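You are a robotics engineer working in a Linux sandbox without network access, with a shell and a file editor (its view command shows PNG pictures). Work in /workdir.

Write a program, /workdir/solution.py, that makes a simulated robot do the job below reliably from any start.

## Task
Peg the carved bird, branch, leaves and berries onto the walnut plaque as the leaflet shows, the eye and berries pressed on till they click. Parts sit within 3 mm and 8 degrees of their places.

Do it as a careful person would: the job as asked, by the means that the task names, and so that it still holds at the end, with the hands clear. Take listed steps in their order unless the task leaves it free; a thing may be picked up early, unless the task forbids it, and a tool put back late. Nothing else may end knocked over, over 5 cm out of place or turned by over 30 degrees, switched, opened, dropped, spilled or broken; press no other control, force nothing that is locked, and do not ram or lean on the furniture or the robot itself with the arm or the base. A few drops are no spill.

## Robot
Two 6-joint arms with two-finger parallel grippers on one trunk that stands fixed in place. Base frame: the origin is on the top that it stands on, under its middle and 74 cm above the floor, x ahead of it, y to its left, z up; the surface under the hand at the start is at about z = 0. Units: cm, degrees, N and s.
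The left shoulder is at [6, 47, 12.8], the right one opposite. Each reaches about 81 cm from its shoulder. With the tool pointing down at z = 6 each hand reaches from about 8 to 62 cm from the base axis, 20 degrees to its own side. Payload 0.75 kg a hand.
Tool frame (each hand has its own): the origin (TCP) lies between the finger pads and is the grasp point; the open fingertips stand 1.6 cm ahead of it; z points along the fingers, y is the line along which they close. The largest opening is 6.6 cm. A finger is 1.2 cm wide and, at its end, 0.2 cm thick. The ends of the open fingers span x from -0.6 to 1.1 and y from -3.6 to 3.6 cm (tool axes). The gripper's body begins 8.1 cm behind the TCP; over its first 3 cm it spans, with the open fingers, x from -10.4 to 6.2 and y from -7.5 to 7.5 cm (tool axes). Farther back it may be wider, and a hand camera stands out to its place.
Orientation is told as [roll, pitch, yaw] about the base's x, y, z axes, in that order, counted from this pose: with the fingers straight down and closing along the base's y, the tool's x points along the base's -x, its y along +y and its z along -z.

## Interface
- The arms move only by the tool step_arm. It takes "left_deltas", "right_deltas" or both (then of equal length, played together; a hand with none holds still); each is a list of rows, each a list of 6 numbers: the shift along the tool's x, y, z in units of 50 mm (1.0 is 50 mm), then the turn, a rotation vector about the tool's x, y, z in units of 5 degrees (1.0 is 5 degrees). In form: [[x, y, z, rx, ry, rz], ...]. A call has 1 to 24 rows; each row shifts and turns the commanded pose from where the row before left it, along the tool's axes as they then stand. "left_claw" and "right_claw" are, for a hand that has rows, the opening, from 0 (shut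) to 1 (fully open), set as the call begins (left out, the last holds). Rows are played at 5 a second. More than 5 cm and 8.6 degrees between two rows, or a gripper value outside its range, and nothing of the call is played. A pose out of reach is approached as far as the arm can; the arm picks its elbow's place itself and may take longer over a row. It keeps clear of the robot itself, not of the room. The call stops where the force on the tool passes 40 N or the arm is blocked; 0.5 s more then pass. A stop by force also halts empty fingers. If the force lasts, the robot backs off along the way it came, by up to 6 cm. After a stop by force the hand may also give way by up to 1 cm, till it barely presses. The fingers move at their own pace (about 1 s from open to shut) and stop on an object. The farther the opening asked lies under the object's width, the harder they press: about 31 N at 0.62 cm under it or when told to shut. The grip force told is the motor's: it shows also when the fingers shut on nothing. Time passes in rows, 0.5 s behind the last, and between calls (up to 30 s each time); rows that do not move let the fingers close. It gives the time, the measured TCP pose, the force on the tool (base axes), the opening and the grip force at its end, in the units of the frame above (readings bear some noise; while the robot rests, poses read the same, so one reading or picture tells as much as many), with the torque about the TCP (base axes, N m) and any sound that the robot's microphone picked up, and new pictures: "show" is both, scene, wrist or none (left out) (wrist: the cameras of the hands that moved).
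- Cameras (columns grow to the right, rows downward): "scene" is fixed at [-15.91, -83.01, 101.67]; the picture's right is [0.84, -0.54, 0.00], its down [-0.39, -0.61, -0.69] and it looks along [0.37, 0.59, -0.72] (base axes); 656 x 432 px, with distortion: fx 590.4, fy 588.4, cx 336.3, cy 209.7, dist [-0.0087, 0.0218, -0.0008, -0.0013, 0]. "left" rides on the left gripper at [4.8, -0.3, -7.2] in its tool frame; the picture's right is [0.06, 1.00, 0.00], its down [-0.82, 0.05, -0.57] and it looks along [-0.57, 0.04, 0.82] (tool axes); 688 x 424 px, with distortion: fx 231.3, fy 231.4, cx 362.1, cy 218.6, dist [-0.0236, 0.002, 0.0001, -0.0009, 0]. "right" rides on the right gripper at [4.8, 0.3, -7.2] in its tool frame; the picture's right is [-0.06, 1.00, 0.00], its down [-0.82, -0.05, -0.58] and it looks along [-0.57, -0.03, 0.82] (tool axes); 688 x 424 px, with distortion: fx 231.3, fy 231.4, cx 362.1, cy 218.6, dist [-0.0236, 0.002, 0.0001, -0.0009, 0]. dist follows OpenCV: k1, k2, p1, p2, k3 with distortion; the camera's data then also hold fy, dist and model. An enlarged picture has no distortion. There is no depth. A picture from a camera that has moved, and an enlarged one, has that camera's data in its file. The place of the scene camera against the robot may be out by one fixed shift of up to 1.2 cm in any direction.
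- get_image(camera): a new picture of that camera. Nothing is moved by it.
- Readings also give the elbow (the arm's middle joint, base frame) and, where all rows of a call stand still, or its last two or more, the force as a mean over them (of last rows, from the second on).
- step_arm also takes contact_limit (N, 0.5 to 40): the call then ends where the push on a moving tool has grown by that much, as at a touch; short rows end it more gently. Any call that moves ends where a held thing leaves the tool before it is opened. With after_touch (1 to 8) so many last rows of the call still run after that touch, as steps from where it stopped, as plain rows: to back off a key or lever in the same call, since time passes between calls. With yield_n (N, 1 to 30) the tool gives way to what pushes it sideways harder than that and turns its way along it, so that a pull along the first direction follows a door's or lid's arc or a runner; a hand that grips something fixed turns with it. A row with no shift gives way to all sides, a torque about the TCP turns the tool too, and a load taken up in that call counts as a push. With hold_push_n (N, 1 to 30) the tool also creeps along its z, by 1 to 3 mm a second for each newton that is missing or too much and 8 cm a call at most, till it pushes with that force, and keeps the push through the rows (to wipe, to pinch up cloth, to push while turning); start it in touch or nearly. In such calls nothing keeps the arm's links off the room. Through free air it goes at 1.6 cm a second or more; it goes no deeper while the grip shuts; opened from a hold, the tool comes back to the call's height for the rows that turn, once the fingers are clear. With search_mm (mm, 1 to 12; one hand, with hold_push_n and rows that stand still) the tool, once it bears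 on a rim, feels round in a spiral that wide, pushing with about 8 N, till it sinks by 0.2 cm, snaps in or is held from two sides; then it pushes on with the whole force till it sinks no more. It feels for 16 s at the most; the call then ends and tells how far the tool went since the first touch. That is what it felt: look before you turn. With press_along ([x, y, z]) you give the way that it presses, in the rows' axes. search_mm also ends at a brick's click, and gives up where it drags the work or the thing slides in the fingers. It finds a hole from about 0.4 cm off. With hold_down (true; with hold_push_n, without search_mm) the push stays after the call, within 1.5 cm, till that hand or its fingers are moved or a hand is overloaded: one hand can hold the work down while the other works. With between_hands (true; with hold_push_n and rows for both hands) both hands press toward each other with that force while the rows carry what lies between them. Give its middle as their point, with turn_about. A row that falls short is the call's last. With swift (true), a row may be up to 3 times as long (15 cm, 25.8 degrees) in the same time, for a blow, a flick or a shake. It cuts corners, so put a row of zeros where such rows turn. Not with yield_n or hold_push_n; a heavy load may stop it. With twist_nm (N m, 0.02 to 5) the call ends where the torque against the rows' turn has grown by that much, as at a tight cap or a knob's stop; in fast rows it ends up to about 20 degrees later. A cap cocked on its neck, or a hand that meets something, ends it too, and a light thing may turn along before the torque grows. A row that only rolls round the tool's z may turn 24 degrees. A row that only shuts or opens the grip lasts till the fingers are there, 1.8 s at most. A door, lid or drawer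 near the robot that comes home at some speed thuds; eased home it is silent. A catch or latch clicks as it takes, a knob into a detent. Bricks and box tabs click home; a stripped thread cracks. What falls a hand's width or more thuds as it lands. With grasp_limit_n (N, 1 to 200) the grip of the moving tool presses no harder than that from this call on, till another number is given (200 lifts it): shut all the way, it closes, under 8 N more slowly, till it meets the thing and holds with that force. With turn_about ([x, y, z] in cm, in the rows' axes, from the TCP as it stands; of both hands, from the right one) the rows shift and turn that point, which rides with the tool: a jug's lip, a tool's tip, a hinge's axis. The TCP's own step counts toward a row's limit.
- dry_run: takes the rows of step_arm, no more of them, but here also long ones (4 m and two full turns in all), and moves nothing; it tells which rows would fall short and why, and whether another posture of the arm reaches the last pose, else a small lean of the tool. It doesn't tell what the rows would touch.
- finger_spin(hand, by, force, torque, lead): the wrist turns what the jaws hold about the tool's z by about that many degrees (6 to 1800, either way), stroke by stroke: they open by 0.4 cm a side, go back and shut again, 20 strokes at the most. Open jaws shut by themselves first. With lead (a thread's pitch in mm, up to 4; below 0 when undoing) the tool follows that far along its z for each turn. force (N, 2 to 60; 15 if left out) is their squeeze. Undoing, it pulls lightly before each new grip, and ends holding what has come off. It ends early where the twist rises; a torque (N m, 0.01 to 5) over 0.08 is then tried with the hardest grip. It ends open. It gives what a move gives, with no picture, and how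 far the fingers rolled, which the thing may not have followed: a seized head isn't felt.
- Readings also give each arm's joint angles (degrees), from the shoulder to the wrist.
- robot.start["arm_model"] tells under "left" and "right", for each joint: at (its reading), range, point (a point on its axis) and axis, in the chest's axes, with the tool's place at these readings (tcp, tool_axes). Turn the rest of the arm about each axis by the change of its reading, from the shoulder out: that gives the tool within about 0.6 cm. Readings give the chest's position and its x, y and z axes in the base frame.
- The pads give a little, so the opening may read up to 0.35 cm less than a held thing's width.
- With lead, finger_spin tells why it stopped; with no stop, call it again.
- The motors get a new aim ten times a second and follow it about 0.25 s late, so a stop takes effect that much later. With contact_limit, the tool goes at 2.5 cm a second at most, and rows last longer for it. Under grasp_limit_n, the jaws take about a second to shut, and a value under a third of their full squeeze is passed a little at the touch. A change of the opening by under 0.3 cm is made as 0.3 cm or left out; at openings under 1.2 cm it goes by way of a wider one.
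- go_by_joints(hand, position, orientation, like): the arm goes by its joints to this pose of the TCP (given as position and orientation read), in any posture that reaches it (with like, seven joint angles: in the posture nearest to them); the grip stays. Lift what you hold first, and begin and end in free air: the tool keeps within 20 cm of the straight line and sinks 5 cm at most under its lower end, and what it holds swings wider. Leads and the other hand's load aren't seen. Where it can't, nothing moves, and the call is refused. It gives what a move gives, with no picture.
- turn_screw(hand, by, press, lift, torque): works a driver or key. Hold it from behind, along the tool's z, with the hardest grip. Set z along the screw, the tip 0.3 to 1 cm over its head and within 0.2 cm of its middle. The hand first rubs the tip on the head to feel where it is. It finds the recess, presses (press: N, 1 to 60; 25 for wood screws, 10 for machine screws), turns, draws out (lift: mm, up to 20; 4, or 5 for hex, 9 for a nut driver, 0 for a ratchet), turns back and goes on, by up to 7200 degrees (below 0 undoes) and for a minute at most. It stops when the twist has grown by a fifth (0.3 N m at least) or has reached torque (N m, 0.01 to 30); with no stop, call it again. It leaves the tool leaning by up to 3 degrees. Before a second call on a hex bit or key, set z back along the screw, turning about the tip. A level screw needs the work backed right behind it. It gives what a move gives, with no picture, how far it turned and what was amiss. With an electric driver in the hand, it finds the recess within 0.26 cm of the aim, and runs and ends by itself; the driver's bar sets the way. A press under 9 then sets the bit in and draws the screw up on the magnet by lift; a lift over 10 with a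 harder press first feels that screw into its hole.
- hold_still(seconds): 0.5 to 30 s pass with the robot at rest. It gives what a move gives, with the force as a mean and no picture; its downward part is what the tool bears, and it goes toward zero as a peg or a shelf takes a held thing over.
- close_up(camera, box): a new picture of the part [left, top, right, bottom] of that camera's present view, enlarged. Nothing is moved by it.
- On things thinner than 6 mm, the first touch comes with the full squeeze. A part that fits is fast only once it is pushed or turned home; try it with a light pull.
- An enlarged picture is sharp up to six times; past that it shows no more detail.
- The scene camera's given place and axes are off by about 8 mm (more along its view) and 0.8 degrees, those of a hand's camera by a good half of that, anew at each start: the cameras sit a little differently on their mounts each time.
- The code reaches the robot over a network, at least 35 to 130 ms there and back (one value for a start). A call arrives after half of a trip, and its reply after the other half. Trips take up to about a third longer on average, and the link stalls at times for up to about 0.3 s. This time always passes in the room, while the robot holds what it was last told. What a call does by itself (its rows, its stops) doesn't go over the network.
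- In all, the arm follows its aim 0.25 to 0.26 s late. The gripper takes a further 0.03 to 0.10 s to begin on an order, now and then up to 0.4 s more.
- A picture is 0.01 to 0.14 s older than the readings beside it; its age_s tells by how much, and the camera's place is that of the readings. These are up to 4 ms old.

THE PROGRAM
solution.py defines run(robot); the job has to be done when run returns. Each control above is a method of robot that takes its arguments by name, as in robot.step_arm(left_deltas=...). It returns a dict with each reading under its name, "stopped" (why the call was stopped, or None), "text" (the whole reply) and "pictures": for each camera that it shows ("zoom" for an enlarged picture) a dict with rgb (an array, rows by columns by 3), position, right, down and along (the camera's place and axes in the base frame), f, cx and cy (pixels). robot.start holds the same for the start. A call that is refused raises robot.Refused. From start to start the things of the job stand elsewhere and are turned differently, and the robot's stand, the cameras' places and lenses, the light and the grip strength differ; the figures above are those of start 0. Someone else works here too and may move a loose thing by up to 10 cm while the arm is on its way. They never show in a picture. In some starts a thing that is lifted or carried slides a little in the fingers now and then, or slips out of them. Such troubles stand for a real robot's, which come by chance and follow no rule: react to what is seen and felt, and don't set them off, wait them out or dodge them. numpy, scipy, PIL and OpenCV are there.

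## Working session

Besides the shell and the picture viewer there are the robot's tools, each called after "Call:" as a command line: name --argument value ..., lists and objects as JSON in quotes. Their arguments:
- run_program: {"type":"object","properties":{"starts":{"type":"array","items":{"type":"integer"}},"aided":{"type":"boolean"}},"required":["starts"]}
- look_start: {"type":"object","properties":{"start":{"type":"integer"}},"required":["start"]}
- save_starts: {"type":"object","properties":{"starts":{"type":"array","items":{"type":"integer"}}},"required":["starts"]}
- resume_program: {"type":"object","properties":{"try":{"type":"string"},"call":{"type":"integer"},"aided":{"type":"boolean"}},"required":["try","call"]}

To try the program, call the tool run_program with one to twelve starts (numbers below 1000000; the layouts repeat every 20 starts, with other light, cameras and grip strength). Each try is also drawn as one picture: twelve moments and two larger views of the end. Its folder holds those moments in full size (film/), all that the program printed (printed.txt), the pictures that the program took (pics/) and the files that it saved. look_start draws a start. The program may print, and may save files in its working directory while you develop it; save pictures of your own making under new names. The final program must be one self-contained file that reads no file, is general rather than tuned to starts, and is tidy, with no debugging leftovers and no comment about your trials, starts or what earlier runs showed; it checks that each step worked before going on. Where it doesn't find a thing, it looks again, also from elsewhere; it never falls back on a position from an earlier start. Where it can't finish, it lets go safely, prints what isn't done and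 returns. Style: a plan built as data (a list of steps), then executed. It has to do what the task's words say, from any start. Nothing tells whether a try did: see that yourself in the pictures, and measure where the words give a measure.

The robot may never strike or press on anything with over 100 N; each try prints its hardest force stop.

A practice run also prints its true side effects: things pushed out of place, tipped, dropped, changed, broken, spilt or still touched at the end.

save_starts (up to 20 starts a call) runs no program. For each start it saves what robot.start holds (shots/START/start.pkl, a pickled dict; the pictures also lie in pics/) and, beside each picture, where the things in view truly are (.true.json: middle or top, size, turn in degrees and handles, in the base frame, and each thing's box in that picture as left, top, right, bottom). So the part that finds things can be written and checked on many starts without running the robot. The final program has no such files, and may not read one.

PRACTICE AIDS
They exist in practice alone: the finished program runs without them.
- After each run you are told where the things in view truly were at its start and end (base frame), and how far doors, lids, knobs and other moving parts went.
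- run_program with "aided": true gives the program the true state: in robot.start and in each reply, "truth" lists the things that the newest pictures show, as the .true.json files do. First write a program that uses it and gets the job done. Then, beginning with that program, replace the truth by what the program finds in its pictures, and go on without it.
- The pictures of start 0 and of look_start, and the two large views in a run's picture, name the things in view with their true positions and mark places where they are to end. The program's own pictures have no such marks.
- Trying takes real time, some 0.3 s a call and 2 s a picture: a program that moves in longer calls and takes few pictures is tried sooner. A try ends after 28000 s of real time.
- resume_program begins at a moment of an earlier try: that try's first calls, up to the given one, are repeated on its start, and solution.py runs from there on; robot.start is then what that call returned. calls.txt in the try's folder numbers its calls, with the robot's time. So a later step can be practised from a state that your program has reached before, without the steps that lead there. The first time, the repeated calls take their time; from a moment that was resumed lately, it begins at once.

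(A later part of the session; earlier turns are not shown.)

```bash
cd /workdir && python tidy.py && cp solution.py final_v2.py && cp -r src src_bak7 && sed -n 1,60p solution.py && cat src/44_track.py
```

```text
undefined set()
unused set()
unused attrs set()
2113 lines
"""Peg the carved bird, branch, leaves and berries onto the walnut plaque.

Lengths are in cm.  A pose is a 4 x 4 matrix; a twist is a shift followed by a rotation vector.
"""
from dataclasses import dataclass
from functools import lru_cache
from itertools import islice, product

import cv2
import numpy as np
from scipy.ndimage import gaussian_filter1d
from scipy.optimize import least_squares
from scipy.spatial.transform import Rotation

DEG = np.pi / 180
UP = np.array([0.0, 0.0, 1.0])


class Setback(Exception):
    """A step did not work this time."""


class Failure(Exception):
    """The job cannot be finished."""


# ------------------------------------------------------------------------------------ geometry

def turn(vector):
    return cv2.Rodrigues(np.asarray(vector, float))[0]


def turn_vector(rotation):
    return Rotation.from_matrix(rotation).as_rotvec()


def pose(rotation=None, position=(0, 0, 0)):
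    result = np.eye(4)
    if rotation is not None:
        result[:3, :3] = rotation
    result[:3, 3] = position
    return result


def flat_pose(x, y, z, yaw):
    return pose(turn([0, 0, yaw]), (x, y, z))


def shift(x, y, z):
    return pose(None, (x, y, z))


def inv(T):
    return pose(T[:3, :3].T, -T[:3, :3].T @ T[:3, 3])


def twist(T):
    return np.r_[T[:3, 3], turn_vector(T[:3, :3])]




EDGE_GAIN = np.array([1.5, 1.2, 0.5], np.float32)
# How far an edge is sought in each round of a fit.
NEAR_REACHES = (0.12, 0.08, 0.06)
FAR_REACHES = (0.5, 0.35, 0.25, 0.15, 0.1, 0.06)
# Weights for fitting a part: one that lies or sits level, one that may lean, and one that stands on its side.
LEVEL = pose_weight(0.15, 0.1 * DEG, 2 * DEG)
LEANING = pose_weight(0.3, 4 * DEG, 5 * DEG)
ON_SIDE = pose_weight((0.3, 0.02, 0.3), 3 * DEG, 2 * DEG)


def likeness(tones, tone, spread):
    return np.exp(-0.5 * (((tones - tone) / spread) ** 2).sum(-1)).astype(np.float32)


def edge_field(layers, floor):
    """Each pixel's edge as a vector at twice its angle, of a length near one where the edge is clear."""
    gx, gy = (np.atleast_3d(cv2.Sobel(layers, -1, *order, scale=1 / 8)) for order in ((1, 0), (0, 1)))
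    xx, yy, xy = (gx * gx).sum(2), (gy * gy).sum(2), (gx * gy).sum(2)
    return np.dstack([xx - yy, 2 * xy]) / (xx + yy + floor ** 2)[..., None]


@lru_cache(maxsize=None)
def templates(kind, roll, scale):
    """For each yaw of a part that lies with this roll: its rotation, and its face and edges as seen from above."""
    half, fine, result = int((kind.shape.size.max() / 2 + 0.9) * scale), 4, []
    for yaw in range(0, 360, 360 if kind.round and roll != 90 else 30 if kind.round else 6 if half > 4 * scale else 10):
        rotation = turn([0, 0, yaw * DEG]) @ turn([roll * DEG, 0, 0])
        corners = (kind.shape.corners - kind.shape.middle) @ rotation.T
        face = kind.shape.draw((fine * (2 * half + 1),) * 2, (corners[:, :2] * scale + half + 0.5) * fine - 0.5)
        face = cv2.resize(face.astype(np.float32), None, fx=1 / fine, fy=1 / fine, interpolation=cv2.INTER_AREA)
        edges, face = edge_field(face, 0.3), cv2.erode(face, np.ones((2, 2)))
        result.append((rotation, face / face.sum(), edges / np.linalg.norm(edges, axis=2).sum()))
    return result


class Overhead:
    """A view redrawn as seen from straight above, on the level z."""

    def __init__(self, view, low, high, z, scale, allowed, on_rim=None):
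        self.scale = scale
        self.grid = lift(np.stack(np.meshgrid(*(np.arange(a, b, 1 / scale) for a, b in zip(low, high))), -1), z)
        X = apply(inv(view.camera), self.grid)
        pixels = view.project(X)
        self.seen = view.shows(pixels) & (X[..., 2] > 1) & allowed(self.grid)
        blur = max(0.7, 0.4 * view.f / (view.camera[2, 3] - z) / scale)
        self.tones = sample(cv2.GaussianBlur(view.tones, (0, 0), blur), pixels) - view.mat.astype(np.float32)
        self.edges = edge_field(self.tones * EDGE_GAIN, 0.02) * self.seen[..., None]
        if on_rim:
            self.edges[on_rim(self.grid)] = 0

    def spot(self, kind, roll, count):
        """The best places for a part with this roll: score, middle and rotation of each."""
        like = np.sqrt(likeness(self.tones, kind.tone, kind.spread)) * self.seen
        options = templates(kind, roll, self.scale)
        half = len(options[0][1]) // 2
        left, top, width, height = cv2.boundingRect((cv2.blur(like, (3, 3)) > 0.4).astype(np.uint8))
        if not width:
            return []
        like, edges = (cv2.copyMakeBorder(layer, *[half] * 4, cv2.BORDER_CONSTANT)[
            top:top + height + 2 * half, left:left + width + 2 * half] for layer in (like, self.edges))
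        scores = np.array([cv2.matchTemplate(like, face, cv2.TM_CCORR) * cv2.matchTemplate(edges, outline, cv2.TM_CCORR)
                           for _, face, outline in options])
        best, found = scores.max(0), []
        for _ in range(count):
            row, column = np.unravel_index(best.argmax(), best.shape)
            rotation = options[scores[:, row, column].argmax()][0]
            found.append((best[row, column], self.grid[top + row, left + column], rotation))
            cv2.circle(best, (int(column), int(row)), int(0.45 * kind.shape.size.max() * self.scale), -1, -1)
        return found


def match_edges(view, kind, T, reach):
    """Look for a part's edges within reach of where this pose puts them; also tells which samples are outline."""
    index, pixels, normals, outline = kind.shape.edges(view, T)
    reach = max(2.0, reach * view.f / np.linalg.norm(T[:3, 3]))
    step = max(0.5, reach / 12)
    offsets = np.arange(-reach - 5 * step, reach + 5.1 * step, step)
    line = pixels[:, None] + normals[:, None] * offsets[:, None]
    tones = sum(sample(view.tones, line + k * (1 + step) * normals[:, None, ::-1] * [1, -1]) for k in (-1, 0, 1)) / 3
    change = 10 * np.linalg.norm(gaussian_filter1d(tones, 2, axis=1, order=1) * EDGE_GAIN, axis=2)
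    like = likeness(gaussian_filter1d(tones, 1, axis=1) - view.mat, kind.tone, np.multiply(kind.spread, (1.3, 1.3, 3)))
    inner, outer = np.roll(like, 4, 1), np.roll(like, -4, 1)
    fitting = (0.15 + inner) * np.where(outline[:, None], 1.2 - np.minimum(outer / (inner + 0.05), 1), 0.2 + outer)
    score = np.minimum(change, 0.5 + 0.3 * change) * fitting * np.exp(-0.5 * (offsets / reach) ** 2)
    place, _ = peak(change, score * (abs(offsets) < reach + step))
    strength = change[np.arange(len(place)), np.rint(place).astype(int)]
    found = pixels + normals * (offsets[0] + step * place)[:, None]
    exact = outline & (kind.shape.points[index, 2] < kind.shape.carved_above)
    sigmas = np.where(exact, 1.0, 2.0) * np.clip(0.3 / (strength + 1e-6), 0.7, 2)
    good = (strength > 0.1) & view.shows(found)
    return Matches(kind.shape.points[index], found, normals, np.where(good, sigmas, np.inf)), outline


def axes(pixels):
    """The two main directions of a cloud of pixels."""
    return np.linalg.eigh(np.cov(pixels.T))[1].T if len(pixels) > 2 else np.eye(2)


def fit_part(view, kind, T, weight, reaches):
    """Refine a part's pose in the camera's frame; gives it with a score from 0 to 1."""
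    prior = T
    for reach in reaches:
        matches, _ = match_edges(view, kind, T, reach)
        T, _ = solve_pose(view, T, matches, prior, weight, max(1, 0.4 * reach * view.f / np.linalg.norm(T[:3, 3])))
    matches, outline = match_edges(view, kind, T, 0.06)
    slack = np.where(matches.points[:, 2] < kind.shape.carved_above, 0.015, 0.04)
    tolerance = np.maximum(0.8, slack * view.f / np.linalg.norm(T[:3, 3]))
    fits = np.isfinite(matches.sigmas) / (1 + (matches.errors(view, T) / tolerance) ** 4)
    sides = [outline & (matches.normals @ way > 0.7) for way in np.r_[axes(matches.pixels), -axes(matches.pixels)]]
    weakest = min([fits[side].mean() for side in sides if side.sum() > 4], default=0)
    inside = cv2.erode(kind.shape.mask(view, T), np.ones((5, 5))) > view.hidden
    like = likeness(view.tones[inside][::7] - view.mat, kind.tone, np.multiply(kind.spread, (1.3, 1.3, 3))) > 0.1
    found, coloured = fits[outline].sum() / max(outline.sum(), 25), like.sum() / (0.7 * len(like) + 1)
    return T, found * min(1, 0.6 + 0.7 * weakest) * min(1, coloured)


def hole_contrast(view, kind, T):
    """How much darker the part's holes look than the face around them, or None where they face away."""
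    if unit(inv(T)[:3, 3] - kind.shape.middle)[2] > -0.3:
        return None
    circle = np.c_[np.cos(np.arange(8) * np.pi / 4), np.sin(np.arange(8) * np.pi / 4)]
    rim = min(0.62, 0.42 * kind.shape.size[1])
    inside, around = (sample(view.tones[..., 2], view.project(apply(T, lift(
        np.array(kind.holes)[:, None] + radius * circle, 0)))) for radius in (0.3 * rim, rim))
    return np.median(around) - np.median(inside)


def follow_part(view, kind, T, steady, loose):
    """Fit a part that should be at about this pose; the loose weight and a start beside it must fit much better."""
    def fitted(start, weight, reaches, handicap):
        return *fit_part(view, kind, start, weight, reaches), handicap

    fits = [fitted(T, steady, NEAR_REACHES, 0), fitted(T, steady, FAR_REACHES, 0.03),
            fitted(T, loose, NEAR_REACHES, 0.08), fitted(T, loose, FAR_REACHES, 0.12)]
    if max(score for _, score, _ in fits) < 0.75:
        fits += [fitted(T @ shift(x, y, 0), steady, FAR_REACHES, 0.1)
                 for x, y in ((0.6, 0), (-0.6, 0), (0, 0.5), (0, -0.5))]
    return max(fits, key=lambda fit: fit[1] - fit[2])[:2]


def about(point, rotation):
    return shift(*point) @ pose(turn(rotation)) @ shift(*-np.asarray(point))


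def is_propped(kind, T, heights):
    """Tells whether there is something by a part at this pose for it to lean on."""
    around = [(0.5, 0, 0), (-0.5, 0, 0), (0, 0.5, 0), (0, -0.5, 0)]
    return np.ptp(height_at(heights, apply(T, kind.shape.points)[:, None] + around)) > 0.1


def levelled(kind, T, heights):
    """The same pose made exactly level, if it is nearly so."""
    up = np.sign(T[2, 2]) * T[:3, 2]
    nearly = up[2] > np.cos((5.5 if not kind.round and is_propped(kind, T, heights) else 14) * DEG)
    return about(apply(T, kind.shape.middle), np.cross(up, UP)) @ T if nearly else T


def on_side(kind, T):
    return not kind.round and abs(T[2, 2]) < 0.35


def leanings(view, kind, T):
    """The ways in which a part that looks like this from above might lean."""
    middle = apply(T, kind.shape.middle)
    if on_side(kind, T):
        return [about(middle, lean * DEG * T[:3, 2]) @ T for lean in (-13, 13)]
    return [shift(*view.toward(middle, middle[2] + 1.5 * lean) - middle)
            @ about(middle, lean * np.array([np.cos(way), np.sin(way), 0])) @ T
            for way, lean in product(np.radians(np.arange(0, 360, 60)), np.radians([16, 32]))]


def read_part(view, part, span, bench):
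    """Try each way in which a part can lie near its expected pose; gives the best score and pose."""
    kind, near, heights = part.kind, part.middle, bench.heights(without=part)

    def fitted(guess, handicap=0.0):
        weight = ON_SIDE if on_side(kind, guess) else pose_weight(0.3, 4 * DEG, 10 * DEG)
        T, score = fit_part(view, kind, inv(view.camera) @ guess, weight, FAR_REACHES)
        hole = hole_contrast(view, kind, T)
        if VERBOSE: print('   ',round(score,2),hole and round(hole,2),np.round(apply(view.camera@T,kind.shape.middle),2),round(tilt_of(view.camera@T)/DEG),round(np.arctan2(*(view.camera@T)[1::-1,0])/DEG))  #DEV
        return score - handicap + (0 if hole is None else np.clip(hole - 0.25, -0.2, 0.2)), view.camera @ T

    low, high = (near[:2] + sign * (span + kind.shape.size.max() / 2 + 0.5) for sign in (-1, 1))
    overhead = Overhead(view, low, high, bench.floor(near) + 0.7 * kind.shape.size[2], 12 if kind.round else 6,
                        bench.open_ground(True), bench.on_rim)
    guesses = []
    for roll in kind.rolls:
        for score, middle, rotation in overhead.spot(kind, roll, 1):
            middle = view.toward(middle, bench.floor(middle) + np.ptp(kind.shape.corners @ rotation[2]) / 2)
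            yaws = [0, 180] if not kind.round else [0, 60, 120, 180, 240, 300] if roll == 90 else [0]
            guesses += [(score, pose(turn([0, 0, yaw * DEG]) @ rotation, middle) @ shift(*-kind.shape.middle))
                        for yaw in yaws]
    guesses = [guess for score, guess in guesses if score > 0.6 * max(score for score, _ in guesses)]
    results = [fitted(guess) for guess in guesses] + [fitted(part.pose, 0.05)]
    if not kind.round and 0.1 < max(score for score, _ in results) < 0.9:
        results += [fitted(leaning, 0.03 if on_side(kind, guess) or is_propped(kind, guess, heights) else 0.15)
                    for guess in guesses for leaning in leanings(view, kind, guess)]
    score, T = max(results, key=lambda result: result[0])
    return score, levelled(kind, T, heights)


def fit_assembly(view, T, placed):
    """Refine the plaque's pose in the camera's frame by its inlay and its parts; also gives the share found."""
    samples, prior, hidden = line_samples(plaque_lines(placed)), T, view.hidden
    for reach in (0.4, 0.3, 0.2, 0.12, 0.1):
        masks = {name: grown(part.kind.shape.mask(view, T @ part.pose), 2) for name, part in placed.items()}
        lines, count = match_lines(view, T, samples, reach, np.max([hidden, *masks.values()], 0))
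        groups = [lines]
        for name, part in placed.items():
            if masks[name].any():
                view.hidden = np.max([hidden] + [mask for other, mask in masks.items() if other != name], 0)
                matches, outline = match_edges(view, part.kind, T @ part.pose, reach)
                groups.append(Matches(apply(part.pose, matches.points)[outline], matches.pixels[outline],
                                      matches.normals[outline], 2 * matches.sigmas[outline]))
                count += outline.sum()
        view.hidden = hidden
        matches = Matches.join(groups)
        T, _ = solve_pose(view, T, matches, prior, pose_weight(0.2, 0.3 * DEG, 0.6 * DEG),
                          max(1, 0.4 * reach * view.f / np.linalg.norm(T[:3, 3])))
    view.dev = matches  #DEV
    return T, ((abs(matches.errors(view, T)) < 1.2) & np.isfinite(matches.sigmas)).sum() / max(count, 40)
```

Call:
run_program --starts '[77,78,79,80,81,82,83,84,85,86,87,88]'

```text
start 77: the program ran to its end; ended at 1053 s after 1002 calls; force stops 0; side effects: none; picture: runs/045_start77/film.png
truly, at the start (base frame, cm): carved branch middle [49.9, 0.3, 2.0], turned 92.0 degrees; carved bird body middle [25.3, 22.5, 2.4], turned 86.0 degrees; carved tail middle [29.1, 35.2, 2.0], turned 175.0 degrees; carved wing middle [44.7, 26.2, 1.9], turned -75.0 degrees; carved leaf middle [31.5, -17.3, 2.0], turned -72.0 degrees; carved leaf middle [19.3, -33.0, 1.6], turned 9.0 degrees; carved leaf middle [15.6, -16.7, 0.8], turned 65.0 degrees; carved leaf middle [17.3, -23.1, 0.8], turned -72.0 degrees; carved leaf middle [37.7, -20.5, 2.0], turned -85.0 degrees; eye bead middle [49.8, -9.6, 1.7], turned 66.0 degrees; wooden berry middle [42.1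, -16.4, 2.0], turned 146.0 degrees; wooden berry middle [41.7, -27.8, 2.0], turned 19.0 degrees; walnut plaque middle [32.7, 0.0, 2.6], turned -90.0 degrees; bird plaque project board middle [36.2, 0.0, 1.0], turned -90.0 degrees; leaflet middle [63.7, 1.4, 13.3], turned -89.0 degrees; duster middle [28.5, -44.2, 1.9], its own corners [[37.2, -44.5, 0.1], [25.9, -50.6, 0.1], [28.7, -39.4, 0.1], [34.9, -42.8, 3.7]], 17% lying open
truly, at the end (base frame, cm): carved branch middle [28.8, 5.4, 3.8], turned -89.0 degrees; carved bird body middle [35.5, 0.8, 4.2], turned -90.0 degrees; carved tail middle [28.3, -2.4, 3.8], turned -90.0 degrees; carved wing middle [34.0, -0.4, 5.3], turned -90.0 degrees; carved leaf middle [37.6, 8.3, 3.8], turned 40.0 degrees; carved leaf middle [27.7, -9.4, 3.8], turned -125.0 degrees; carved leaf middle [38.2, -6.3, 3.8], turned -40.0 degrees; carved leaf middle [33.8, -9.5, 3.8], turned -79.0 degrees; carved leaf middle [32.6, 7.9, 3.8], turned 70.0 degrees; eye bead middle [39.0, 1.6, 5.1], turned 49.0 degrees; wooden berry middle [25.8, 4.9, 3.8], turned -1.0 degrees; wooden berry middle [33.9, -4.8, 3.8], turned 136.0 degrees; wooden berry middle [30.5, -5.5, 3.8], turned 82.0 degrees; duster middle [28.5, -44.2, 1.9], its own corners [[37.2, -44.5, 0.1], [25.9, -50.6, 0.1], [28.7, -39.4, 0.1], [34.9, -42.8, 3.7]], 17% lying open; yellow plug middle [11.5, -65.3, 0.7], turned -90.0 degrees; walnut plaque middle [32.7, -0.1, 2.6], turned -90.0 degrees
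All parts are on the plaque.

start 78: the program ran to its end; ended at 819 s after 772 calls; force stops 0; side effects: none; picture: runs/045_start78/film.png
truly, at the start (base frame, cm): carved branch middle [47.4, 2.5, 2.0], turned -75.0 degrees; carved bird body middle [24.6, 18.7, 2.4], turned -85.0 degrees; carved tail middle [24.9, 37.5, 1.5], turned 105.0 degrees; carved wing middle [41.5, 25.7, 1.9], turned -125.0 degrees; carved leaf middle [18.2, -5.9, 0.8], turned -86.0 degrees; carved leaf middle [30.2, -16.9, 2.0], turned 52.0 degrees; carved leaf middle [15.8, -15.2, 0.8], turned -97.0 degrees; carved leaf middle [31.2, -29.5, 2.0], turned -70.0 degrees; carved leaf middle [50.1, -15.3, 2.0], turned 67.0 degrees; eye bead middle [50.0, 16.7, 1.7], turned 13.0 degrees; wooden berry middle [45.4, -10.5, 2.0], turned -50.0 degrees; wooden berry middle [51.0, -28.0, 2.0], turned 134.0 degrees; wooden berry middle [48.5, -22.4, 2.0], turned 60.0 degrees; walnut plaque middle [32.7, 0.0, 2.6], turned -90.0 degrees; bird plaque project board middle [36.2, 0.0, 1.0], turned -90.0 degrees; leaflet middle [63.8, 1.6, 13.3], turned -90.0 degrees
truly, at the end (base frame, cm): carved branch middle [28.8, 5.6, 3.8], turned -90.0 degrees; carved bird body middle [35.5, 0.9, 4.2], turned -90.0 degrees; carved tail middle [28.2, -2.3, 3.8], turned -90.0 degrees; carved wing middle [34.0, -0.4, 5.3], turned -90.0 degrees; carved leaf middle [33.6, -9.4, 3.8], turned -80.0 degrees; carved leaf middle [32.6, 8.0, 3.8], turned 70.0 degrees; carved leaf middle [27.5, -9.2, 3.8], turned -125.0 degrees; carved leaf middle [37.7, 8.4, 3.8], turned 40.0 degrees; carved leaf middle [38.0, -6.3, 3.8], turned -40.0 degrees; eye bead middle [38.9, 1.7, 5.1], turned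 -97.0 degrees; wooden berry middle [33.8, -4.7, 3.8], turned 68.0 degrees; wooden berry middle [30.4, -5.4, 3.8], turned -164.0 degrees; wooden berry middle [25.9, 5.0, 3.8], turned -145.0 degrees; duster middle [28.5, -44.2, 1.9], its own corners [[37.2, -44.5, 0.1], [25.9, -50.6, 0.1], [28.7, -39.4, 0.1], [34.9, -42.9, 3.6]], 17% lying open; yellow plug middle [11.5, -65.3, 0.7], turned -90.0 degrees; walnut plaque middle [32.6, 0.0, 2.6], turned -90.0 degrees
All parts are on the plaque.

start 79: the program ran to its end; ended at 936 s after 860 calls; force stops 0; side effects: none; picture: runs/045_start79/film.png
truly, at the start (base frame, cm): carved branch middle [49.2, 0.0, 2.0], turned 80.0 degrees; carved bird body middle [26.4, 19.2, 2.4], turned 91.0 degrees; carved tail middle [19.2, 33.1, 1.6], turned 101.0 degrees; carved wing middle [42.3, 30.0, 1.9], turned -78.0 degrees; carved leaf middle [27.8, -21.3, 2.0], turned -26.0 degrees; carved leaf middle [16.9, -29.3, 0.8], turned 85.0 degrees; carved leaf middle [18.0, -6.0, 0.8], turned 141.0 degrees; carved leaf middle [31.2, -29.5, 2.0], turned -70.0 degrees; carved leaf middle [38.1, -18.2, 2.0], turned 143.0 degrees; eye bead middle [44.7, 12.9, 1.7], turned -155.0 degrees; wooden berry middle [45.0, -15.5, 2.0], turned 71.0 degrees; wooden berry middle [37.7, -26.9, 2.0], turned 87.0 degrees; walnut plaque middle [32.7, 0.0, 2.6], turned -90.0 degrees; bird plaque project board middle [36.2, 0.0, 1.0], turned -90.0 degrees; leaflet middle [64.0, -0.2, 13.3], turned -91.0 degrees; duster middle [28.5, -44.2, 1.9], its own corners [[37.2, -44.5, 0.1], [25.9, -50.6, 0.1], [28.7, -39.4, 0.1], [34.9, -42.9, 3.6]], 17% lying open
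truly, at the end (base frame, cm): carved branch middle [28.9, 5.4, 3.8], turned -90.0 degrees; carved bird body middle [35.6, 0.8, 4.2], turned -90.0 degrees; carved tail middle [28.3, -2.4, 3.8], turned -91.0 degrees; carved wing middle [34.2, -0.4, 5.3], turned -90.0 degrees; carved leaf middle [38.2, -6.3, 3.8], turned -40.0 degrees; carved leaf middle [33.8, -9.6, 3.8], turned -80.0 degrees; carved leaf middle [27.7, -9.4, 3.8], turned -125.0 degrees; carved leaf middle [37.7, 8.3, 3.8], turned 40.0 degrees; carved leaf middle [32.7, 7.9, 3.8], turned 70.0 degrees; eye bead middle [39.0, 1.6, 5.1], turned 116.0 degrees; wooden berry middle [25.9, 4.9, 3.8], turned 101.0 degrees; wooden berry middle [30.5, -5.5, 3.8], turned -105.0 degrees; wooden berry middle [33.9, -4.8, 3.8], turned -154.0 degrees; duster middle [28.5, -44.2, 1.9], its own corners [[37.2, -44.5, 0.1], [25.9, -50.6, 0.1], [28.7, -39.4, 0.1], [34.9, -42.9, 3.6]], 17% lying open; walnut plaque middle [32.7, -0.1, 2.6], turned -90.0 degrees; bird plaque project board middle [36.2, 0.0, 1.0], turned -90.0 degrees
All parts are on the plaque.

start 80: the program ran to its end; ended at 1153 s after 1029 calls; force stops 0; side effects: none; picture: runs/045_start80/film.png
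truly, at the start (base frame, cm): carved branch middle [47.2, 1.6, 2.0], turned 81.0 degrees; carved bird body middle [23.5, 23.5, 2.4], turned 16.0 degrees; carved tail middle [31.7, 39.2, 0.8], turned -74.0 degrees; carved wing middle [44.0, 24.9, 1.9], turned 171.0 degrees; carved leaf middle [21.0, -18.8, 2.0], turned 28.0 degrees; carved leaf middle [30.7, -22.9, 2.0], turned 92.0 degrees; carved leaf middle [17.5, -32.5, 0.8], turned -14.0 degrees; carved leaf middle [31.2, -29.5, 2.0], turned -70.0 degrees; carved leaf middle [49.3, -13.2, 2.0], turned 136.0 degrees; eye bead middle [38.9, 16.5, 1.7], turned -70.0 degrees; wooden berry middle [47.7, -7.8, 2.0], turned 60.0 degrees; wooden berry middle [36.4, -23.1, 2.0], turned -151.0 degrees; wooden berry middle [48.1, -32.6, 2.0], turned 175.0 degrees; walnut plaque middle [32.7, 0.0, 2.6], turned -90.0 degrees; bird plaque project board middle [36.2, 0.0, 1.0], turned -90.0 degrees; duster middle [28.5, -44.2, 1.9], its own corners [[37.2, -44.5, 0.1], [25.9, -50.6, 0.1], [28.7, -39.4, 0.1], [34.9, -42.9, 3.6]], 17% lying open
truly, at the end (base frame, cm): carved branch middle [28.9, 5.4, 3.8], turned -90.0 degrees; carved bird body middle [35.6, 0.8, 4.2], turned -90.0 degrees; carved tail middle [28.3, -2.4, 3.8], turned -90.0 degrees; carved wing middle [34.1, -0.5, 5.3], turned -90.0 degrees; carved leaf middle [27.7, -9.4, 3.8], turned -125.0 degrees; carved leaf middle [37.7, 8.3, 3.8], turned 40.0 degrees; carved leaf middle [33.8, -9.6, 3.8], turned -80.0 degrees; carved leaf middle [32.7, 7.9, 3.8], turned 70.0 degrees; carved leaf middle [38.2, -6.3, 3.8], turned -40.0 degrees; eye bead middle [39.0, 1.6, 5.1], turned -164.0 degrees; wooden berry middle [34.0, -4.8, 3.8], turned -178.0 degrees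; wooden berry middle [25.9, 4.9, 3.8], turned 63.0 degrees; wooden berry middle [30.6, -5.5, 3.8], turned -122.0 degrees; duster middle [28.5, -44.2, 1.9], its own corners [[37.2, -44.5, 0.1], [25.9, -50.6, 0.1], [28.7, -39.4, 0.1], [34.9, -42.9, 3.6]], 17% lying open; walnut plaque middle [32.8, -0.1, 2.6], turned -90.0 degrees; bird plaque project board middle [36.2, 0.0, 1.0], turned -90.0 degrees
All parts are on the plaque.

start 81: the program ran to its end; ended at 857 s after 791 calls; force stops 0; side effects: none; picture: runs/045_start81/film.png
truly, at the start (base frame, cm): carved branch middle [49.1, 5.8, 2.0], turned 74.0 degrees; carved bird body middle [18.9, 21.7, 2.1], turned -76.0 degrees; carved tail middle [29.1, 37.1, 1.4], turned -112.0 degrees; carved wing middle [36.6, 33.0, 1.9], turned 22.0 degrees; carved leaf middle [20.5, -21.4, 2.0], turned 156.0 degrees; carved leaf middle [16.4, -29.8, 0.8], turned -53.0 degrees; carved leaf middle [17.2, -12.3, 0.8], turned 163.0 degrees; carved leaf middle [30.5, -27.5, 2.0], turned -5.0 degrees; carved leaf middle [47.2, -11.8, 2.0], turned 100.0 degrees; eye bead middle [40.6, 18.3, 1.7], turned -22.0 degrees; wooden berry middle [42.6, -16.4, 2.0], turned 37.0 degrees; wooden berry middle [41.4, -25.6, 2.0], turned 25.0 degrees; wooden berry middle [37.9, -29.9, 2.0], turned 108.0 degrees; walnut plaque middle [32.7, 0.0, 2.6], turned -90.0 degrees; bird plaque project board middle [36.2, 0.0, 1.0], turned -90.0 degrees; leaflet middle [63.5, 0.0, 13.3], turned -90.0 degrees
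truly, at the end (base frame, cm): carved branch middle [28.9, 5.6, 3.8], turned -90.0 degrees; carved bird body middle [35.6, 1.0, 4.2], turned -89.0 degrees; carved tail middle [28.4, -2.3, 3.8], turned -90.0 degrees; carved wing middle [34.2, -0.2, 5.3], turned -89.0 degrees; carved leaf middle [27.8, -9.1, 3.8], turned -125.0 degrees; carved leaf middle [33.8, -9.3, 3.8], turned -81.0 degrees; carved leaf middle [38.2, -6.1, 3.8], turned -40.0 degrees; carved leaf middle [32.8, 8.2, 3.8], turned 71.0 degrees; carved leaf middle [37.8, 8.6, 3.8], turned 40.0 degrees; eye bead middle [39.1, 1.9, 5.1], turned -114.0 degrees; wooden berry middle [26.0, 5.1, 3.8], turned -110.0 degrees; wooden berry middle [34.0, -4.6, 3.8], turned 145.0 degrees; wooden berry middle [30.6, -5.3, 3.8], turned 0.0 degrees; duster middle [28.5, -44.2, 1.9], its own corners [[37.2, -44.5, 0.1], [25.9, -50.6, 0.1], [28.7, -39.4, 0.1], [34.9, -42.9, 3.6]], 17% lying open; yellow plug middle [11.5, -65.3, 0.7], turned -90.0 degrees; walnut plaque middle [32.8, 0.1, 2.6], turned -90.0 degrees
All parts are on the plaque.

start 82: the program ran to its end; ended at 1185 s after 1036 calls; force stops 0; side effects: none; picture: runs/045_start82/film.png
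truly, at the start (base frame, cm): carved branch middle [49.3, 17.9, 2.0], turned 76.0 degrees; carved bird body middle [14.8, 5.6, 1.2], turned 94.0 degrees; carved tail middle [25.9, 29.4, 2.0], turned -44.0 degrees; carved wing middle [51.1, 28.4, 1.9], turned 67.0 degrees; carved leaf middle [25.1, -22.9, 2.0], turned 105.0 degrees; carved leaf middle [16.5, -6.0, 0.8], turned -72.0 degrees; carved leaf middle [26.7, -30.3, 2.0], turned -85.0 degrees; carved leaf middle [49.2, -6.8, 2.0], turned 8.0 degrees; eye bead middle [39.6, 15.7, 1.7], turned -104.0 degrees; wooden berry middle [50.7, -17.2, 2.0], turned -101.0 degrees; wooden berry middle [41.6, -29.5, 2.0], turned -164.0 degrees; wooden berry middle [48.0, -31.2, 2.0], turned -54.0 degrees; walnut plaque middle [32.7, 0.0, 2.6], turned -90.0 degrees; bird plaque project board middle [36.2, 0.0, 1.0], turned -90.0 degrees; leaflet middle [63.5, 0.0, 13.3], turned -90.0 degrees; duster middle [28.5, -44.2, 1.9], its own corners [[37.2, -44.5, 0.1], [25.9, -50.6, 0.1], [28.7, -39.4, 0.1], [35.0, -42.8, 3.6]], 17% lying open
truly, at the end (base frame, cm): carved branch middle [28.8, 5.4, 3.8], turned -90.0 degrees; carved bird body middle [35.5, 0.8, 4.2], turned -89.0 degrees; carved tail middle [28.2, -2.4, 3.8], turned -90.0 degrees; carved wing middle [34.1, -0.5, 5.3], turned -90.0 degrees; carved leaf middle [33.7, -9.5, 3.8], turned -80.0 degrees; carved leaf middle [37.7, 8.3, 3.8], turned 40.0 degrees; carved leaf middle [27.7, -9.3, 3.8], turned -125.0 degrees; carved leaf middle [38.1, -6.3, 3.8], turned -40.0 degrees; carved leaf middle [32.7, 7.9, 3.8], turned 70.0 degrees; eye bead middle [39.0, 1.7, 5.1], turned 118.0 degrees; wooden berry middle [30.5, -5.5, 3.8], turned 5.0 degrees; wooden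 berry middle [25.9, 4.9, 3.8], turned 47.0 degrees; wooden berry middle [33.9, -4.8, 3.8], turned 70.0 degrees; duster middle [28.5, -44.2, 1.9], its own corners [[37.2, -44.5, 0.1], [25.9, -50.6, 0.1], [28.7, -39.4, 0.1], [35.0, -42.8, 3.6]], 17% lying open; walnut plaque middle [32.7, -0.1, 2.6], turned -90.0 degrees; bird plaque project board middle [36.2, 0.0, 1.0], turned -90.0 degrees
All parts are on the plaque.

start 83: the program ran to its end; ended at 957 s after 888 calls; force stops 0; side effects: none; picture: runs/045_start83/film.png
truly, at the start (base frame, cm): carved branch middle [47.3, -1.5, 2.0], turned -110.0 degrees; carved bird body middle [16.0, 19.7, 1.8], turned 101.0 degrees; carved tail middle [20.7, 31.5, 2.0], turned 124.0 degrees; carved wing middle [47.9, 26.5, 1.9], turned 162.0 degrees; carved leaf middle [17.5, -8.0, 0.8], turned 64.0 degrees; carved leaf middle [16.6, -20.9, 0.8], turned -66.0 degrees; carved leaf middle [26.1, -17.2, 2.0], turned -85.0 degrees; carved leaf middle [17.2, -26.8, 0.8], turned -169.0 degrees; carved leaf middle [38.8, -20.3, 2.0], turned 43.0 degrees; eye bead middle [51.1, 13.7, 1.7], turned 39.0 degrees; wooden berry middle [43.5, -15.4, 2.0], turned -32.0 degrees; wooden berry middle [37.5, -26.0, 2.0], turned -139.0 degrees; wooden berry middle [38.5, -30.2, 2.0], turned -112.0 degrees; walnut plaque middle [32.7, 0.0, 2.6], turned -90.0 degrees; bird plaque project board middle [36.2, 0.0, 1.0], turned -90.0 degrees; leaflet middle [64.0, 3.2, 13.3], turned -91.0 degrees
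truly, at the end (base frame, cm): carved branch middle [28.8, 5.5, 3.8], turned -90.0 degrees; carved bird body middle [35.5, 0.9, 4.2], turned -89.0 degrees; carved tail middle [28.2, -2.3, 3.8], turned -89.0 degrees; carved wing middle [34.1, -0.4, 5.3], turned -89.0 degrees; carved leaf middle [33.7, -9.4, 3.8], turned -81.0 degrees; carved leaf middle [27.7, -9.2, 3.8], turned -125.0 degrees; carved leaf middle [38.1, -6.2, 3.8], turned -40.0 degrees; carved leaf middle [32.7, 8.0, 3.8], turned 70.0 degrees; carved leaf middle [37.6, 8.4, 3.8], turned 40.0 degrees; eye bead middle [39.0, 1.8, 5.1], turned -64.0 degrees; wooden berry middle [25.9, 5.0, 3.8], turned -90.0 degrees; wooden berry middle [33.9, -4.7, 3.8], turned -18.0 degrees; wooden berry middle [30.5, -5.4, 3.8], turned -48.0 degrees; duster middle [28.5, -44.2, 1.9], its own corners [[37.2, -44.5, 0.1], [25.9, -50.6, 0.1], [28.7, -39.4, 0.1], [35.0, -42.8, 3.6]], 17% lying open; yellow plug middle [11.5, -65.3, 0.7], turned -90.0 degrees; walnut plaque middle [32.7, 0.0, 2.6], turned -90.0 degrees
All parts are on the plaque.

start 84: the program ran to its end; ended at 734 s after 679 calls; force stops 0; side effects: none; picture: runs/045_start84/film.png
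truly, at the start (base frame, cm): carved branch middle [47.4, 1.1, 2.0], turned -98.0 degrees; carved bird body middle [16.1, 16.6, 1.2], turned 140.0 degrees; carved tail middle [20.7, 29.3, 2.0], turned -72.0 degrees; carved wing middle [48.2, 25.0, 1.9], turned 45.0 degrees; carved leaf middle [21.9, -16.5, 2.0], turned -169.0 degrees; carved leaf middle [18.8, -7.7, 1.5], turned 13.0 degrees; carved leaf middle [29.2, -20.9, 2.0], turned 155.0 degrees; carved leaf middle [22.9, -30.5, 2.0], turned -59.0 degrees; carved leaf middle [46.5, -12.5, 2.0], turned -31.0 degrees; eye bead middle [42.0, 17.4, 1.7], turned -170.0 degrees; wooden berry middle [35.7, -21.1, 2.0], turned -1.0 degrees; wooden berry middle [41.6, -28.6, 2.0], turned -157.0 degrees; wooden berry middle [33.2, -27.3, 2.0], turned -58.0 degrees; walnut plaque middle [32.7, 0.0, 2.6], turned -90.0 degrees; bird plaque project board middle [36.2, 0.0, 1.0], turned -90.0 degrees; leaflet middle [64.2, -1.3, 13.3], turned -90.0 degrees
truly, at the end (base frame, cm): carved branch middle [28.9, 5.6, 3.8], turned -90.0 degrees; carved bird body middle [35.6, 1.0, 4.2], turned -90.0 degrees; carved tail middle [28.4, -2.2, 3.8], turned -91.0 degrees; carved wing middle [34.2, -0.3, 5.3], turned -91.0 degrees; carved leaf middle [33.8, -9.3, 3.8], turned -80.0 degrees; carved leaf middle [27.8, -9.1, 3.8], turned -125.0 degrees; carved leaf middle [38.2, -6.1, 3.8], turned -40.0 degrees; carved leaf middle [32.8, 8.1, 3.8], turned 70.0 degrees; carved leaf middle [37.8, 8.5, 3.8], turned 40.0 degrees; eye bead middle [39.1, 1.8, 5.1], turned 100.0 degrees; wooden berry middle [26.0, 5.1, 3.8], turned -145.0 degrees; wooden berry middle [30.6, -5.3, 3.8], turned -110.0 degrees; wooden berry middle [34.0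, -4.6, 3.8], turned 66.0 degrees; duster middle [28.5, -44.2, 1.9], its own corners [[37.2, -44.5, 0.1], [25.9, -50.6, 0.1], [28.7, -39.4, 0.1], [35.0, -42.8, 3.6]], 17% lying open; yellow plug middle [11.5, -65.3, 0.7], turned -90.0 degrees; walnut plaque middle [32.8, 0.1, 2.6], turned -90.0 degrees
All parts are on the plaque.

start 85: the program ran to its end; ended at 939 s after 829 calls; force stops 0; side effects: none; picture: runs/045_start85/film.png
truly, at the start (base frame, cm): carved branch middle [49.1, -0.3, 2.0], turned 88.0 degrees; carved bird body middle [18.7, 19.3, 1.9], turned -9.0 degrees; carved tail middle [28.1, 27.1, 2.0], turned 126.0 degrees; carved wing middle [41.4, 32.1, 1.9], turned -92.0 degrees; carved leaf middle [25.0, -29.0, 2.0], turned -71.0 degrees; carved leaf middle [31.0, -17.4, 2.0], turned -56.0 degrees; carved leaf middle [18.6, -6.7, 0.8], turned -96.0 degrees; carved leaf middle [16.6, -30.6, 0.8], turned -64.0 degrees; carved leaf middle [37.8, -15.7, 2.0], turned 175.0 degrees; eye bead middle [43.3, 15.8, 1.7], turned 81.0 degrees; wooden berry middle [50.2, -16.8, 2.0], turned -52.0 degrees; wooden berry middle [36.5, -27.1, 2.0], turned 16.0 degrees; wooden berry middle [33.1, -32.9, 2.0], turned -79.0 degrees; walnut plaque middle [32.7, 0.0, 2.6], turned -90.0 degrees; bird plaque project board middle [36.2, 0.0, 1.0], turned -90.0 degrees; leaflet middle [63.5, 0.0, 13.3], turned -90.0 degrees
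truly, at the end (base frame, cm): carved branch middle [28.9, 5.5, 3.8], turned -90.0 degrees; carved bird body middle [35.6, 1.0, 4.2], turned -90.0 degrees; carved tail middle [28.3, -2.3, 3.8], turned -90.0 degrees; carved wing middle [34.2, -0.3, 5.3], turned -90.0 degrees; carved leaf middle [37.8, 8.5, 3.8], turned 40.0 degrees; carved leaf middle [32.8, 8.1, 3.8], turned 70.0 degrees; carved leaf middle [27.8, -9.2, 3.8], turned -125.0 degrees; carved leaf middle [33.8, -9.4, 3.8], turned -80.0 degrees; carved leaf middle [38.2, -6.1, 3.8], turned -40.0 degrees; eye bead middle [39.1, 1.8, 5.1], turned -20.0 degrees; wooden berry middle [26.0, 5.0, 3.8], turned 31.0 degrees; wooden berry middle [34.0, -4.7, 3.8], turned 136.0 degrees; wooden berry middle [30.6, -5.4, 3.8], turned -178.0 degrees; duster middle [28.5, -44.2, 1.9], its own corners [[37.2, -44.5, 0.1], [25.9, -50.6, 0.1], [28.7, -39.4, 0.1], [35.0, -42.8, 3.6]], 17% lying open; yellow plug middle [11.5, -65.3, 0.7], turned -90.0 degrees; walnut plaque middle [32.8, 0.0, 2.6], turned -90.0 degrees
All parts are on the plaque.

start 86: the program ran to its end; ended at 780 s after 764 calls; force stops 0; side effects: none; picture: runs/045_start86/film.png
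truly, at the start (base frame, cm): carved branch middle [47.5, 3.2, 2.0], turned -104.0 degrees; carved bird body middle [26.3, 19.8, 2.4], turned 165.0 degrees; carved tail middle [31.4, 31.2, 2.0], turned 177.0 degrees; carved wing middle [45.3, 25.6, 1.9], turned -168.0 degrees; carved leaf middle [16.1, -32.4, 0.8], turned 177.0 degrees; carved leaf middle [28.9, -31.4, 2.0], turned -98.0 degrees; carved leaf middle [18.7, -16.4, 1.5], turned -15.0 degrees; carved leaf middle [17.3, -26.8, 0.8], turned -99.0 degrees; carved leaf middle [48.9, -6.2, 2.0], turned -155.0 degrees; eye bead middle [37.5, 21.3, 1.7], turned 175.0 degrees; wooden berry middle [47.0, -11.4, 2.0], turned -103.0 degrees; wooden berry middle [48.3, -23.4, 2.0], turned -117.0 degrees; wooden berry middle [39.4, -25.1, 2.0], turned 54.0 degrees; walnut plaque middle [32.7, 0.0, 2.6], turned -90.0 degrees; bird plaque project board middle [36.2, 0.0, 1.0], turned -90.0 degrees; duster middle [28.5, -44.2, 1.9], its own corners [[37.2, -44.5, 0.1], [25.9, -50.6, 0.1], [28.7, -39.4, 0.1], [35.0, -42.8, 3.6]], 17% lying open
truly, at the end (base frame, cm): carved branch middle [28.9, 5.5, 3.8], turned -90.0 degrees; carved bird body middle [35.6, 0.9, 4.2], turned -90.0 degrees; carved tail middle [28.4, -2.3, 3.8], turned -90.0 degrees; carved wing middle [34.2, -0.3, 5.3], turned -93.0 degrees; carved leaf middle [38.2, -6.2, 3.8], turned -40.0 degrees; carved leaf middle [32.7, 8.1, 3.8], turned 71.0 degrees; carved leaf middle [27.8, -9.2, 3.8], turned -125.0 degrees; carved leaf middle [33.8, -9.4, 3.8], turned -80.0 degrees; carved leaf middle [37.8, 8.5, 3.8], turned 40.0 degrees; eye bead middle [39.1, 1.7, 5.1], turned 90.0 degrees; wooden berry middle [30.6, -5.4, 3.8], turned -62.0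 degrees; wooden berry middle [34.0, -4.7, 3.8], turned -63.0 degrees; wooden berry middle [25.9, 5.0, 3.8], turned 83.0 degrees; duster middle [28.5, -44.2, 1.9], its own corners [[37.2, -44.5, 0.1], [25.9, -50.6, 0.1], [28.7, -39.4, 0.1], [35.0, -42.8, 3.6]], 17% lying open; yellow plug middle [11.5, -65.3, 0.7], turned -90.0 degrees; walnut plaque middle [32.8, 0.0, 2.6], turned -90.0 degrees
All parts are on the plaque.

start 87: the program ran to its end; ended at 892 s after 864 calls; force stops 1, the hardest at 40 N; side effects: none; picture: runs/045_start87/film.png
truly, at the start (base frame, cm): carved branch middle [48.1, 3.6, 2.0], turned -120.0 degrees; carved bird body middle [15.7, 3.5, 1.7], turned -149.0 degrees; carved tail middle [25.8, 33.6, 2.0], turned 4.0 degrees; carved wing middle [37.6, 25.7, 1.9], turned 8.0 degrees; carved leaf middle [15.0, -28.8, 0.8], turned 132.0 degrees; carved leaf middle [23.0, -29.7, 2.0], turned -121.0 degrees; carved leaf middle [28.7, -22.1, 2.0], turned -27.0 degrees; carved leaf middle [20.9, -17.1, 2.0], turned 132.0 degrees; carved leaf middle [37.7, -20.5, 2.0], turned -85.0 degrees; eye bead middle [50.7, 17.3, 1.7], turned -13.0 degrees; wooden berry middle [48.1, -15.7, 2.0], turned 150.0 degrees; wooden berry middle [56.6, -27.2, 0.8], turned -68.0 degrees; wooden berry middle [50.3, -34.9, 2.0], turned -172.0 degrees; walnut plaque middle [32.7, 0.0, 2.6], turned -90.0 degrees; bird plaque project board middle [36.2, 0.0, 1.0], turned -90.0 degrees; duster middle [28.5, -44.2, 1.9], its own corners [[37.2, -44.5, 0.1], [25.9, -50.6, 0.1], [28.7, -39.4, 0.1], [34.9, -42.8, 3.7]], 17% lying open
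truly, at the end (base frame, cm): carved branch middle [28.9, 5.5, 3.8], turned -89.0 degrees; carved bird body middle [35.6, 0.9, 4.2], turned -90.0 degrees; carved tail middle [28.4, -2.3, 3.8], turned -89.0 degrees; carved wing middle [34.2, -0.3, 5.3], turned -90.0 degrees; carved leaf middle [33.9, -9.4, 3.8], turned -80.0 degrees; carved leaf middle [37.8, 8.5, 3.8], turned 40.0 degrees; carved leaf middle [32.7, 8.1, 3.8], turned 71.0 degrees; carved leaf middle [27.8, -9.3, 3.8], turned -125.0 degrees; carved leaf middle [38.3, -6.2, 3.8], turned -40.0 degrees; eye bead middle [39.1, 1.8, 5.1], turned -114.0 degrees; wooden berry middle [26.0, 5.0, 3.8], turned -79.0 degrees; wooden berry middle [34.0, -4.7, 3.8], turned -132.0 degrees; wooden berry middle [30.6, -5.4, 3.8], turned 82.0 degrees; duster middle [28.5, -44.2, 1.9], its own corners [[37.2, -44.5, 0.1], [25.9, -50.6, 0.1], [28.7, -39.4, 0.1], [34.9, -42.8, 3.7]], 17% lying open; walnut plaque middle [32.8, 0.0, 2.6], turned -90.0 degrees; bird plaque project board middle [36.2, 0.0, 1.0], turned -90.0 degrees
All parts are on the plaque.

start 88: the program ran to its end; ended at 876 s after 787 calls; force stops 0; side effects: none; picture: runs/045_start88/film.png
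truly, at the start (base frame, cm): carved branch middle [48.9, -3.3, 2.0], turned -82.0 degrees; carved tail middle [30.1, 37.0, 1.7], turned -20.0 degrees; carved wing middle [42.1, 35.4, 1.9], turned -152.0 degrees; carved leaf middle [15.4, -28.8, 0.8], turned -64.0 degrees; carved leaf middle [25.5, -32.2, 2.0], turned 13.0 degrees; carved leaf middle [22.9, -18.0, 2.0], turned -155.0 degrees; carved leaf middle [17.2, -7.9, 0.8], turned 112.0 degrees; carved leaf middle [34.4, -17.0, 2.0], turned -85.0 degrees; eye bead middle [44.8, 19.6, 1.7], turned -90.0 degrees; wooden berry middle [42.7, -19.8, 2.0], turned -135.0 degrees; wooden berry middle [54.1, -32.0, 0.8], turned -91.0 degrees; wooden berry middle [32.8, -26.3, 2.0], turned 155.0 degrees; walnut plaque middle [32.7, 0.0, 2.6], turned -90.0 degrees; bird plaque project board middle [36.2, 0.0, 1.0], turned -90.0 degrees; leaflet middle [63.6, -5.8, 13.3], turned -90.0 degrees; duster middle [28.5, -44.2, 1.9], its own corners [[37.2, -44.5, 0.1], [25.9, -50.6, 0.1], [28.7, -39.4, 0.1], [34.9, -42.8, 3.6]], 17% lying open
truly, at the end (base frame, cm): carved bird body middle [35.6, 1.0, 4.2], turned -90.0 degrees; carved tail middle [28.4, -2.2, 3.8], turned -90.0 degrees; carved wing middle [34.2, -0.2, 5.3], turned -91.0 degrees; carved leaf middle [27.8, -9.1, 3.8], turned -125.0 degrees; carved leaf middle [33.8, -9.3, 3.8], turned -80.0 degrees; carved leaf middle [38.3, -6.1, 3.8], turned -40.0 degrees; carved leaf middle [37.8, 8.6, 3.8], turned 40.0 degrees; eye bead middle [39.1, 1.8, 5.1], turned -173.0 degrees; wooden berry middle [26.0, 5.1, 3.8], turned 69.0 degrees; wooden berry middle [30.6, -5.3, 3.8], turned -165.0 degrees; wooden berry middle [34.0, -4.6, 3.8], turned -95.0 degrees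; duster middle [28.5, -44.2, 1.9], its own corners [[37.2, -44.5, 0.1], [25.9, -50.6, 0.1], [28.7, -39.4, 0.1], [34.9, -42.8, 3.6]], 17% lying open; walnut plaque middle [32.8, 0.1, 2.6], turned -90.0 degrees; bird plaque project board middle [36.2, 0.0, 1.0], turned -90.0 degrees
All parts are on the plaque.
```

View /workdir/runs/045_start88/film.png

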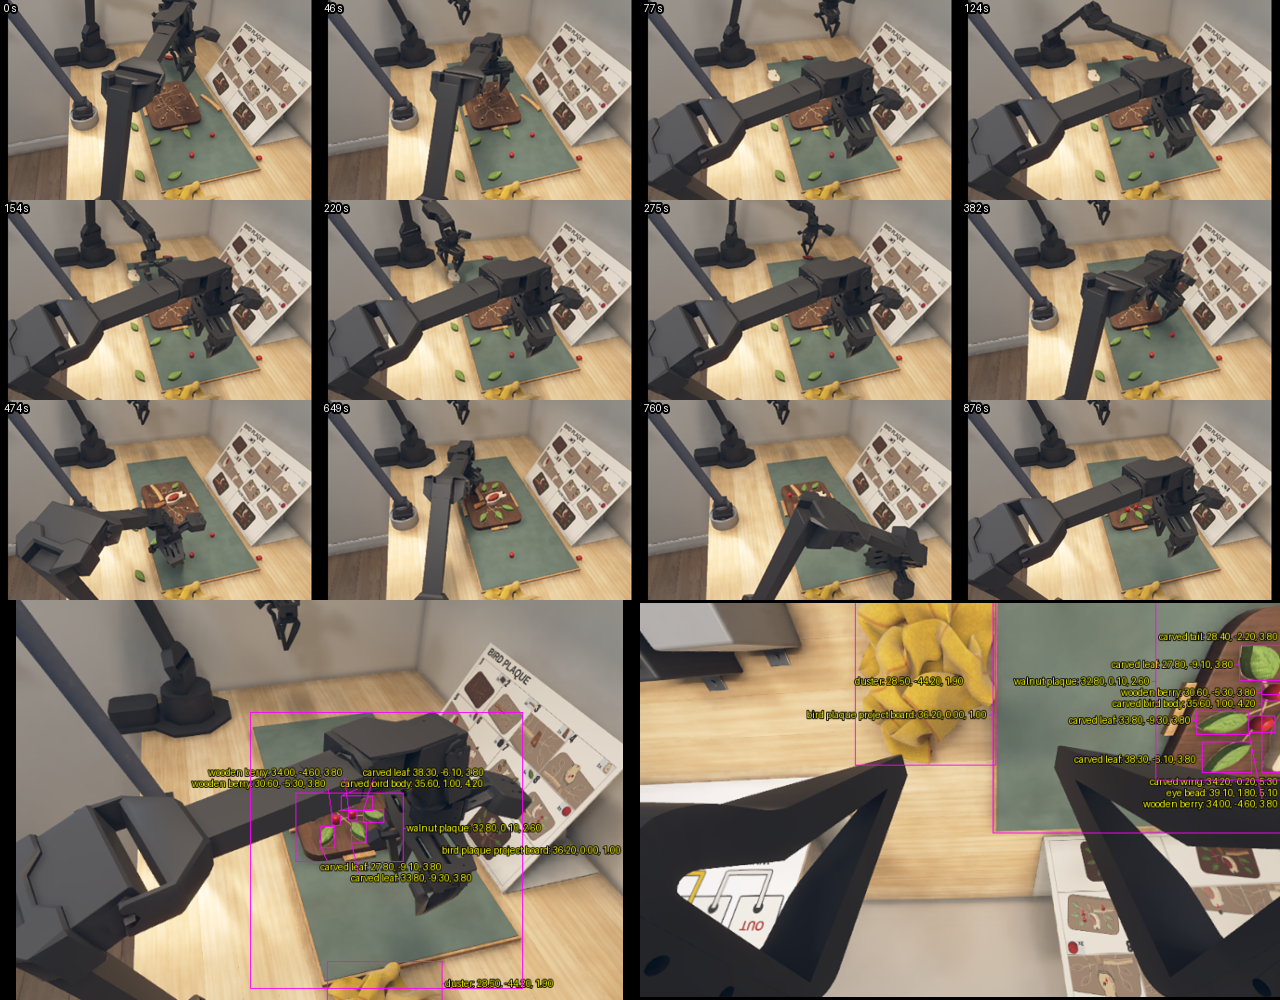

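```bash
cd /workdir && for s in 77 78 79 80 81 82 83 84 85 86 87 88; do echo $s $(cat runs/045_start$s/printed.txt | tr '\n' ' ') $(ls runs/045_start$s/pics/*zoom.png | wc -l); done; ls runs/045_start88/pics/*zoom.png | tail -22; cat mm.py; grep -n -i -E "stop|snap|heard" runs/045_start87/calls.txt | head; head -3 runs/045_start87/calls.txt
```

```text
77 All parts are on the plaque. 187
78 All parts are on the plaque. 168
79 All parts are on the plaque. 198
80 All parts are on the plaque. 236
81 All parts are on the plaque. 170
82 All parts are on the plaque. 205
83 All parts are on the plaque. 176
84 All parts are on the plaque. 153
85 All parts are on the plaque. 174
86 All parts are on the plaque. 163
87 All parts are on the plaque. 179
88 All parts are on the plaque. 173
runs/045_start88/pics/804_zoom.png
runs/045_start88/pics/805_zoom.png
runs/045_start88/pics/807_zoom.png
runs/045_start88/pics/808_zoom.png
runs/045_start88/pics/810_zoom.png
runs/045_start88/pics/811_zoom.png
runs/045_start88/pics/813_zoom.png
runs/045_start88/pics/814_zoom.png
runs/045_start88/pics/816_zoom.png
runs/045_start88/pics/817_zoom.png
runs/045_start88/pics/820_zoom.png
runs/045_start88/pics/821_zoom.png
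runs/045_start88/pics/823_zoom.png
runs/045_start88/pics/824_zoom.png
runs/045_start88/pics/826_zoom.png
runs/045_start88/pics/827_zoom.png
runs/045_start88/pics/829_zoom.png
runs/045_start88/pics/830_zoom.png
runs/045_start88/pics/832_zoom.png
runs/045_start88/pics/833_zoom.png
runs/045_start88/pics/836_zoom.png
runs/045_start88/pics/837_zoom.png
"""mm.py rundir n... : montage of a try's own pictures"""
import sys,cv2,numpy as np
ims=[]
for n in sys.argv[2:]:
    im=cv2.imread(f'{sys.argv[1]}/pics/{int(n):03d}_zoom.png');im=cv2.resize(im,(460,284),interpolation=cv2.INTER_AREA);cv2.putText(im,n,(4,24),0,.8,(255,255,255),2);ims.append(im)
while len(ims)%3: ims.append(ims[0]*0)
cv2.imwrite('/workdir/pics/m.png',np.vstack([np.hstack(ims[i:i+3]) for i in range(0,len(ims),3)]))
1 0.1 s close_up
2 2.9 s step_arm
3 2.9 s close_up
```

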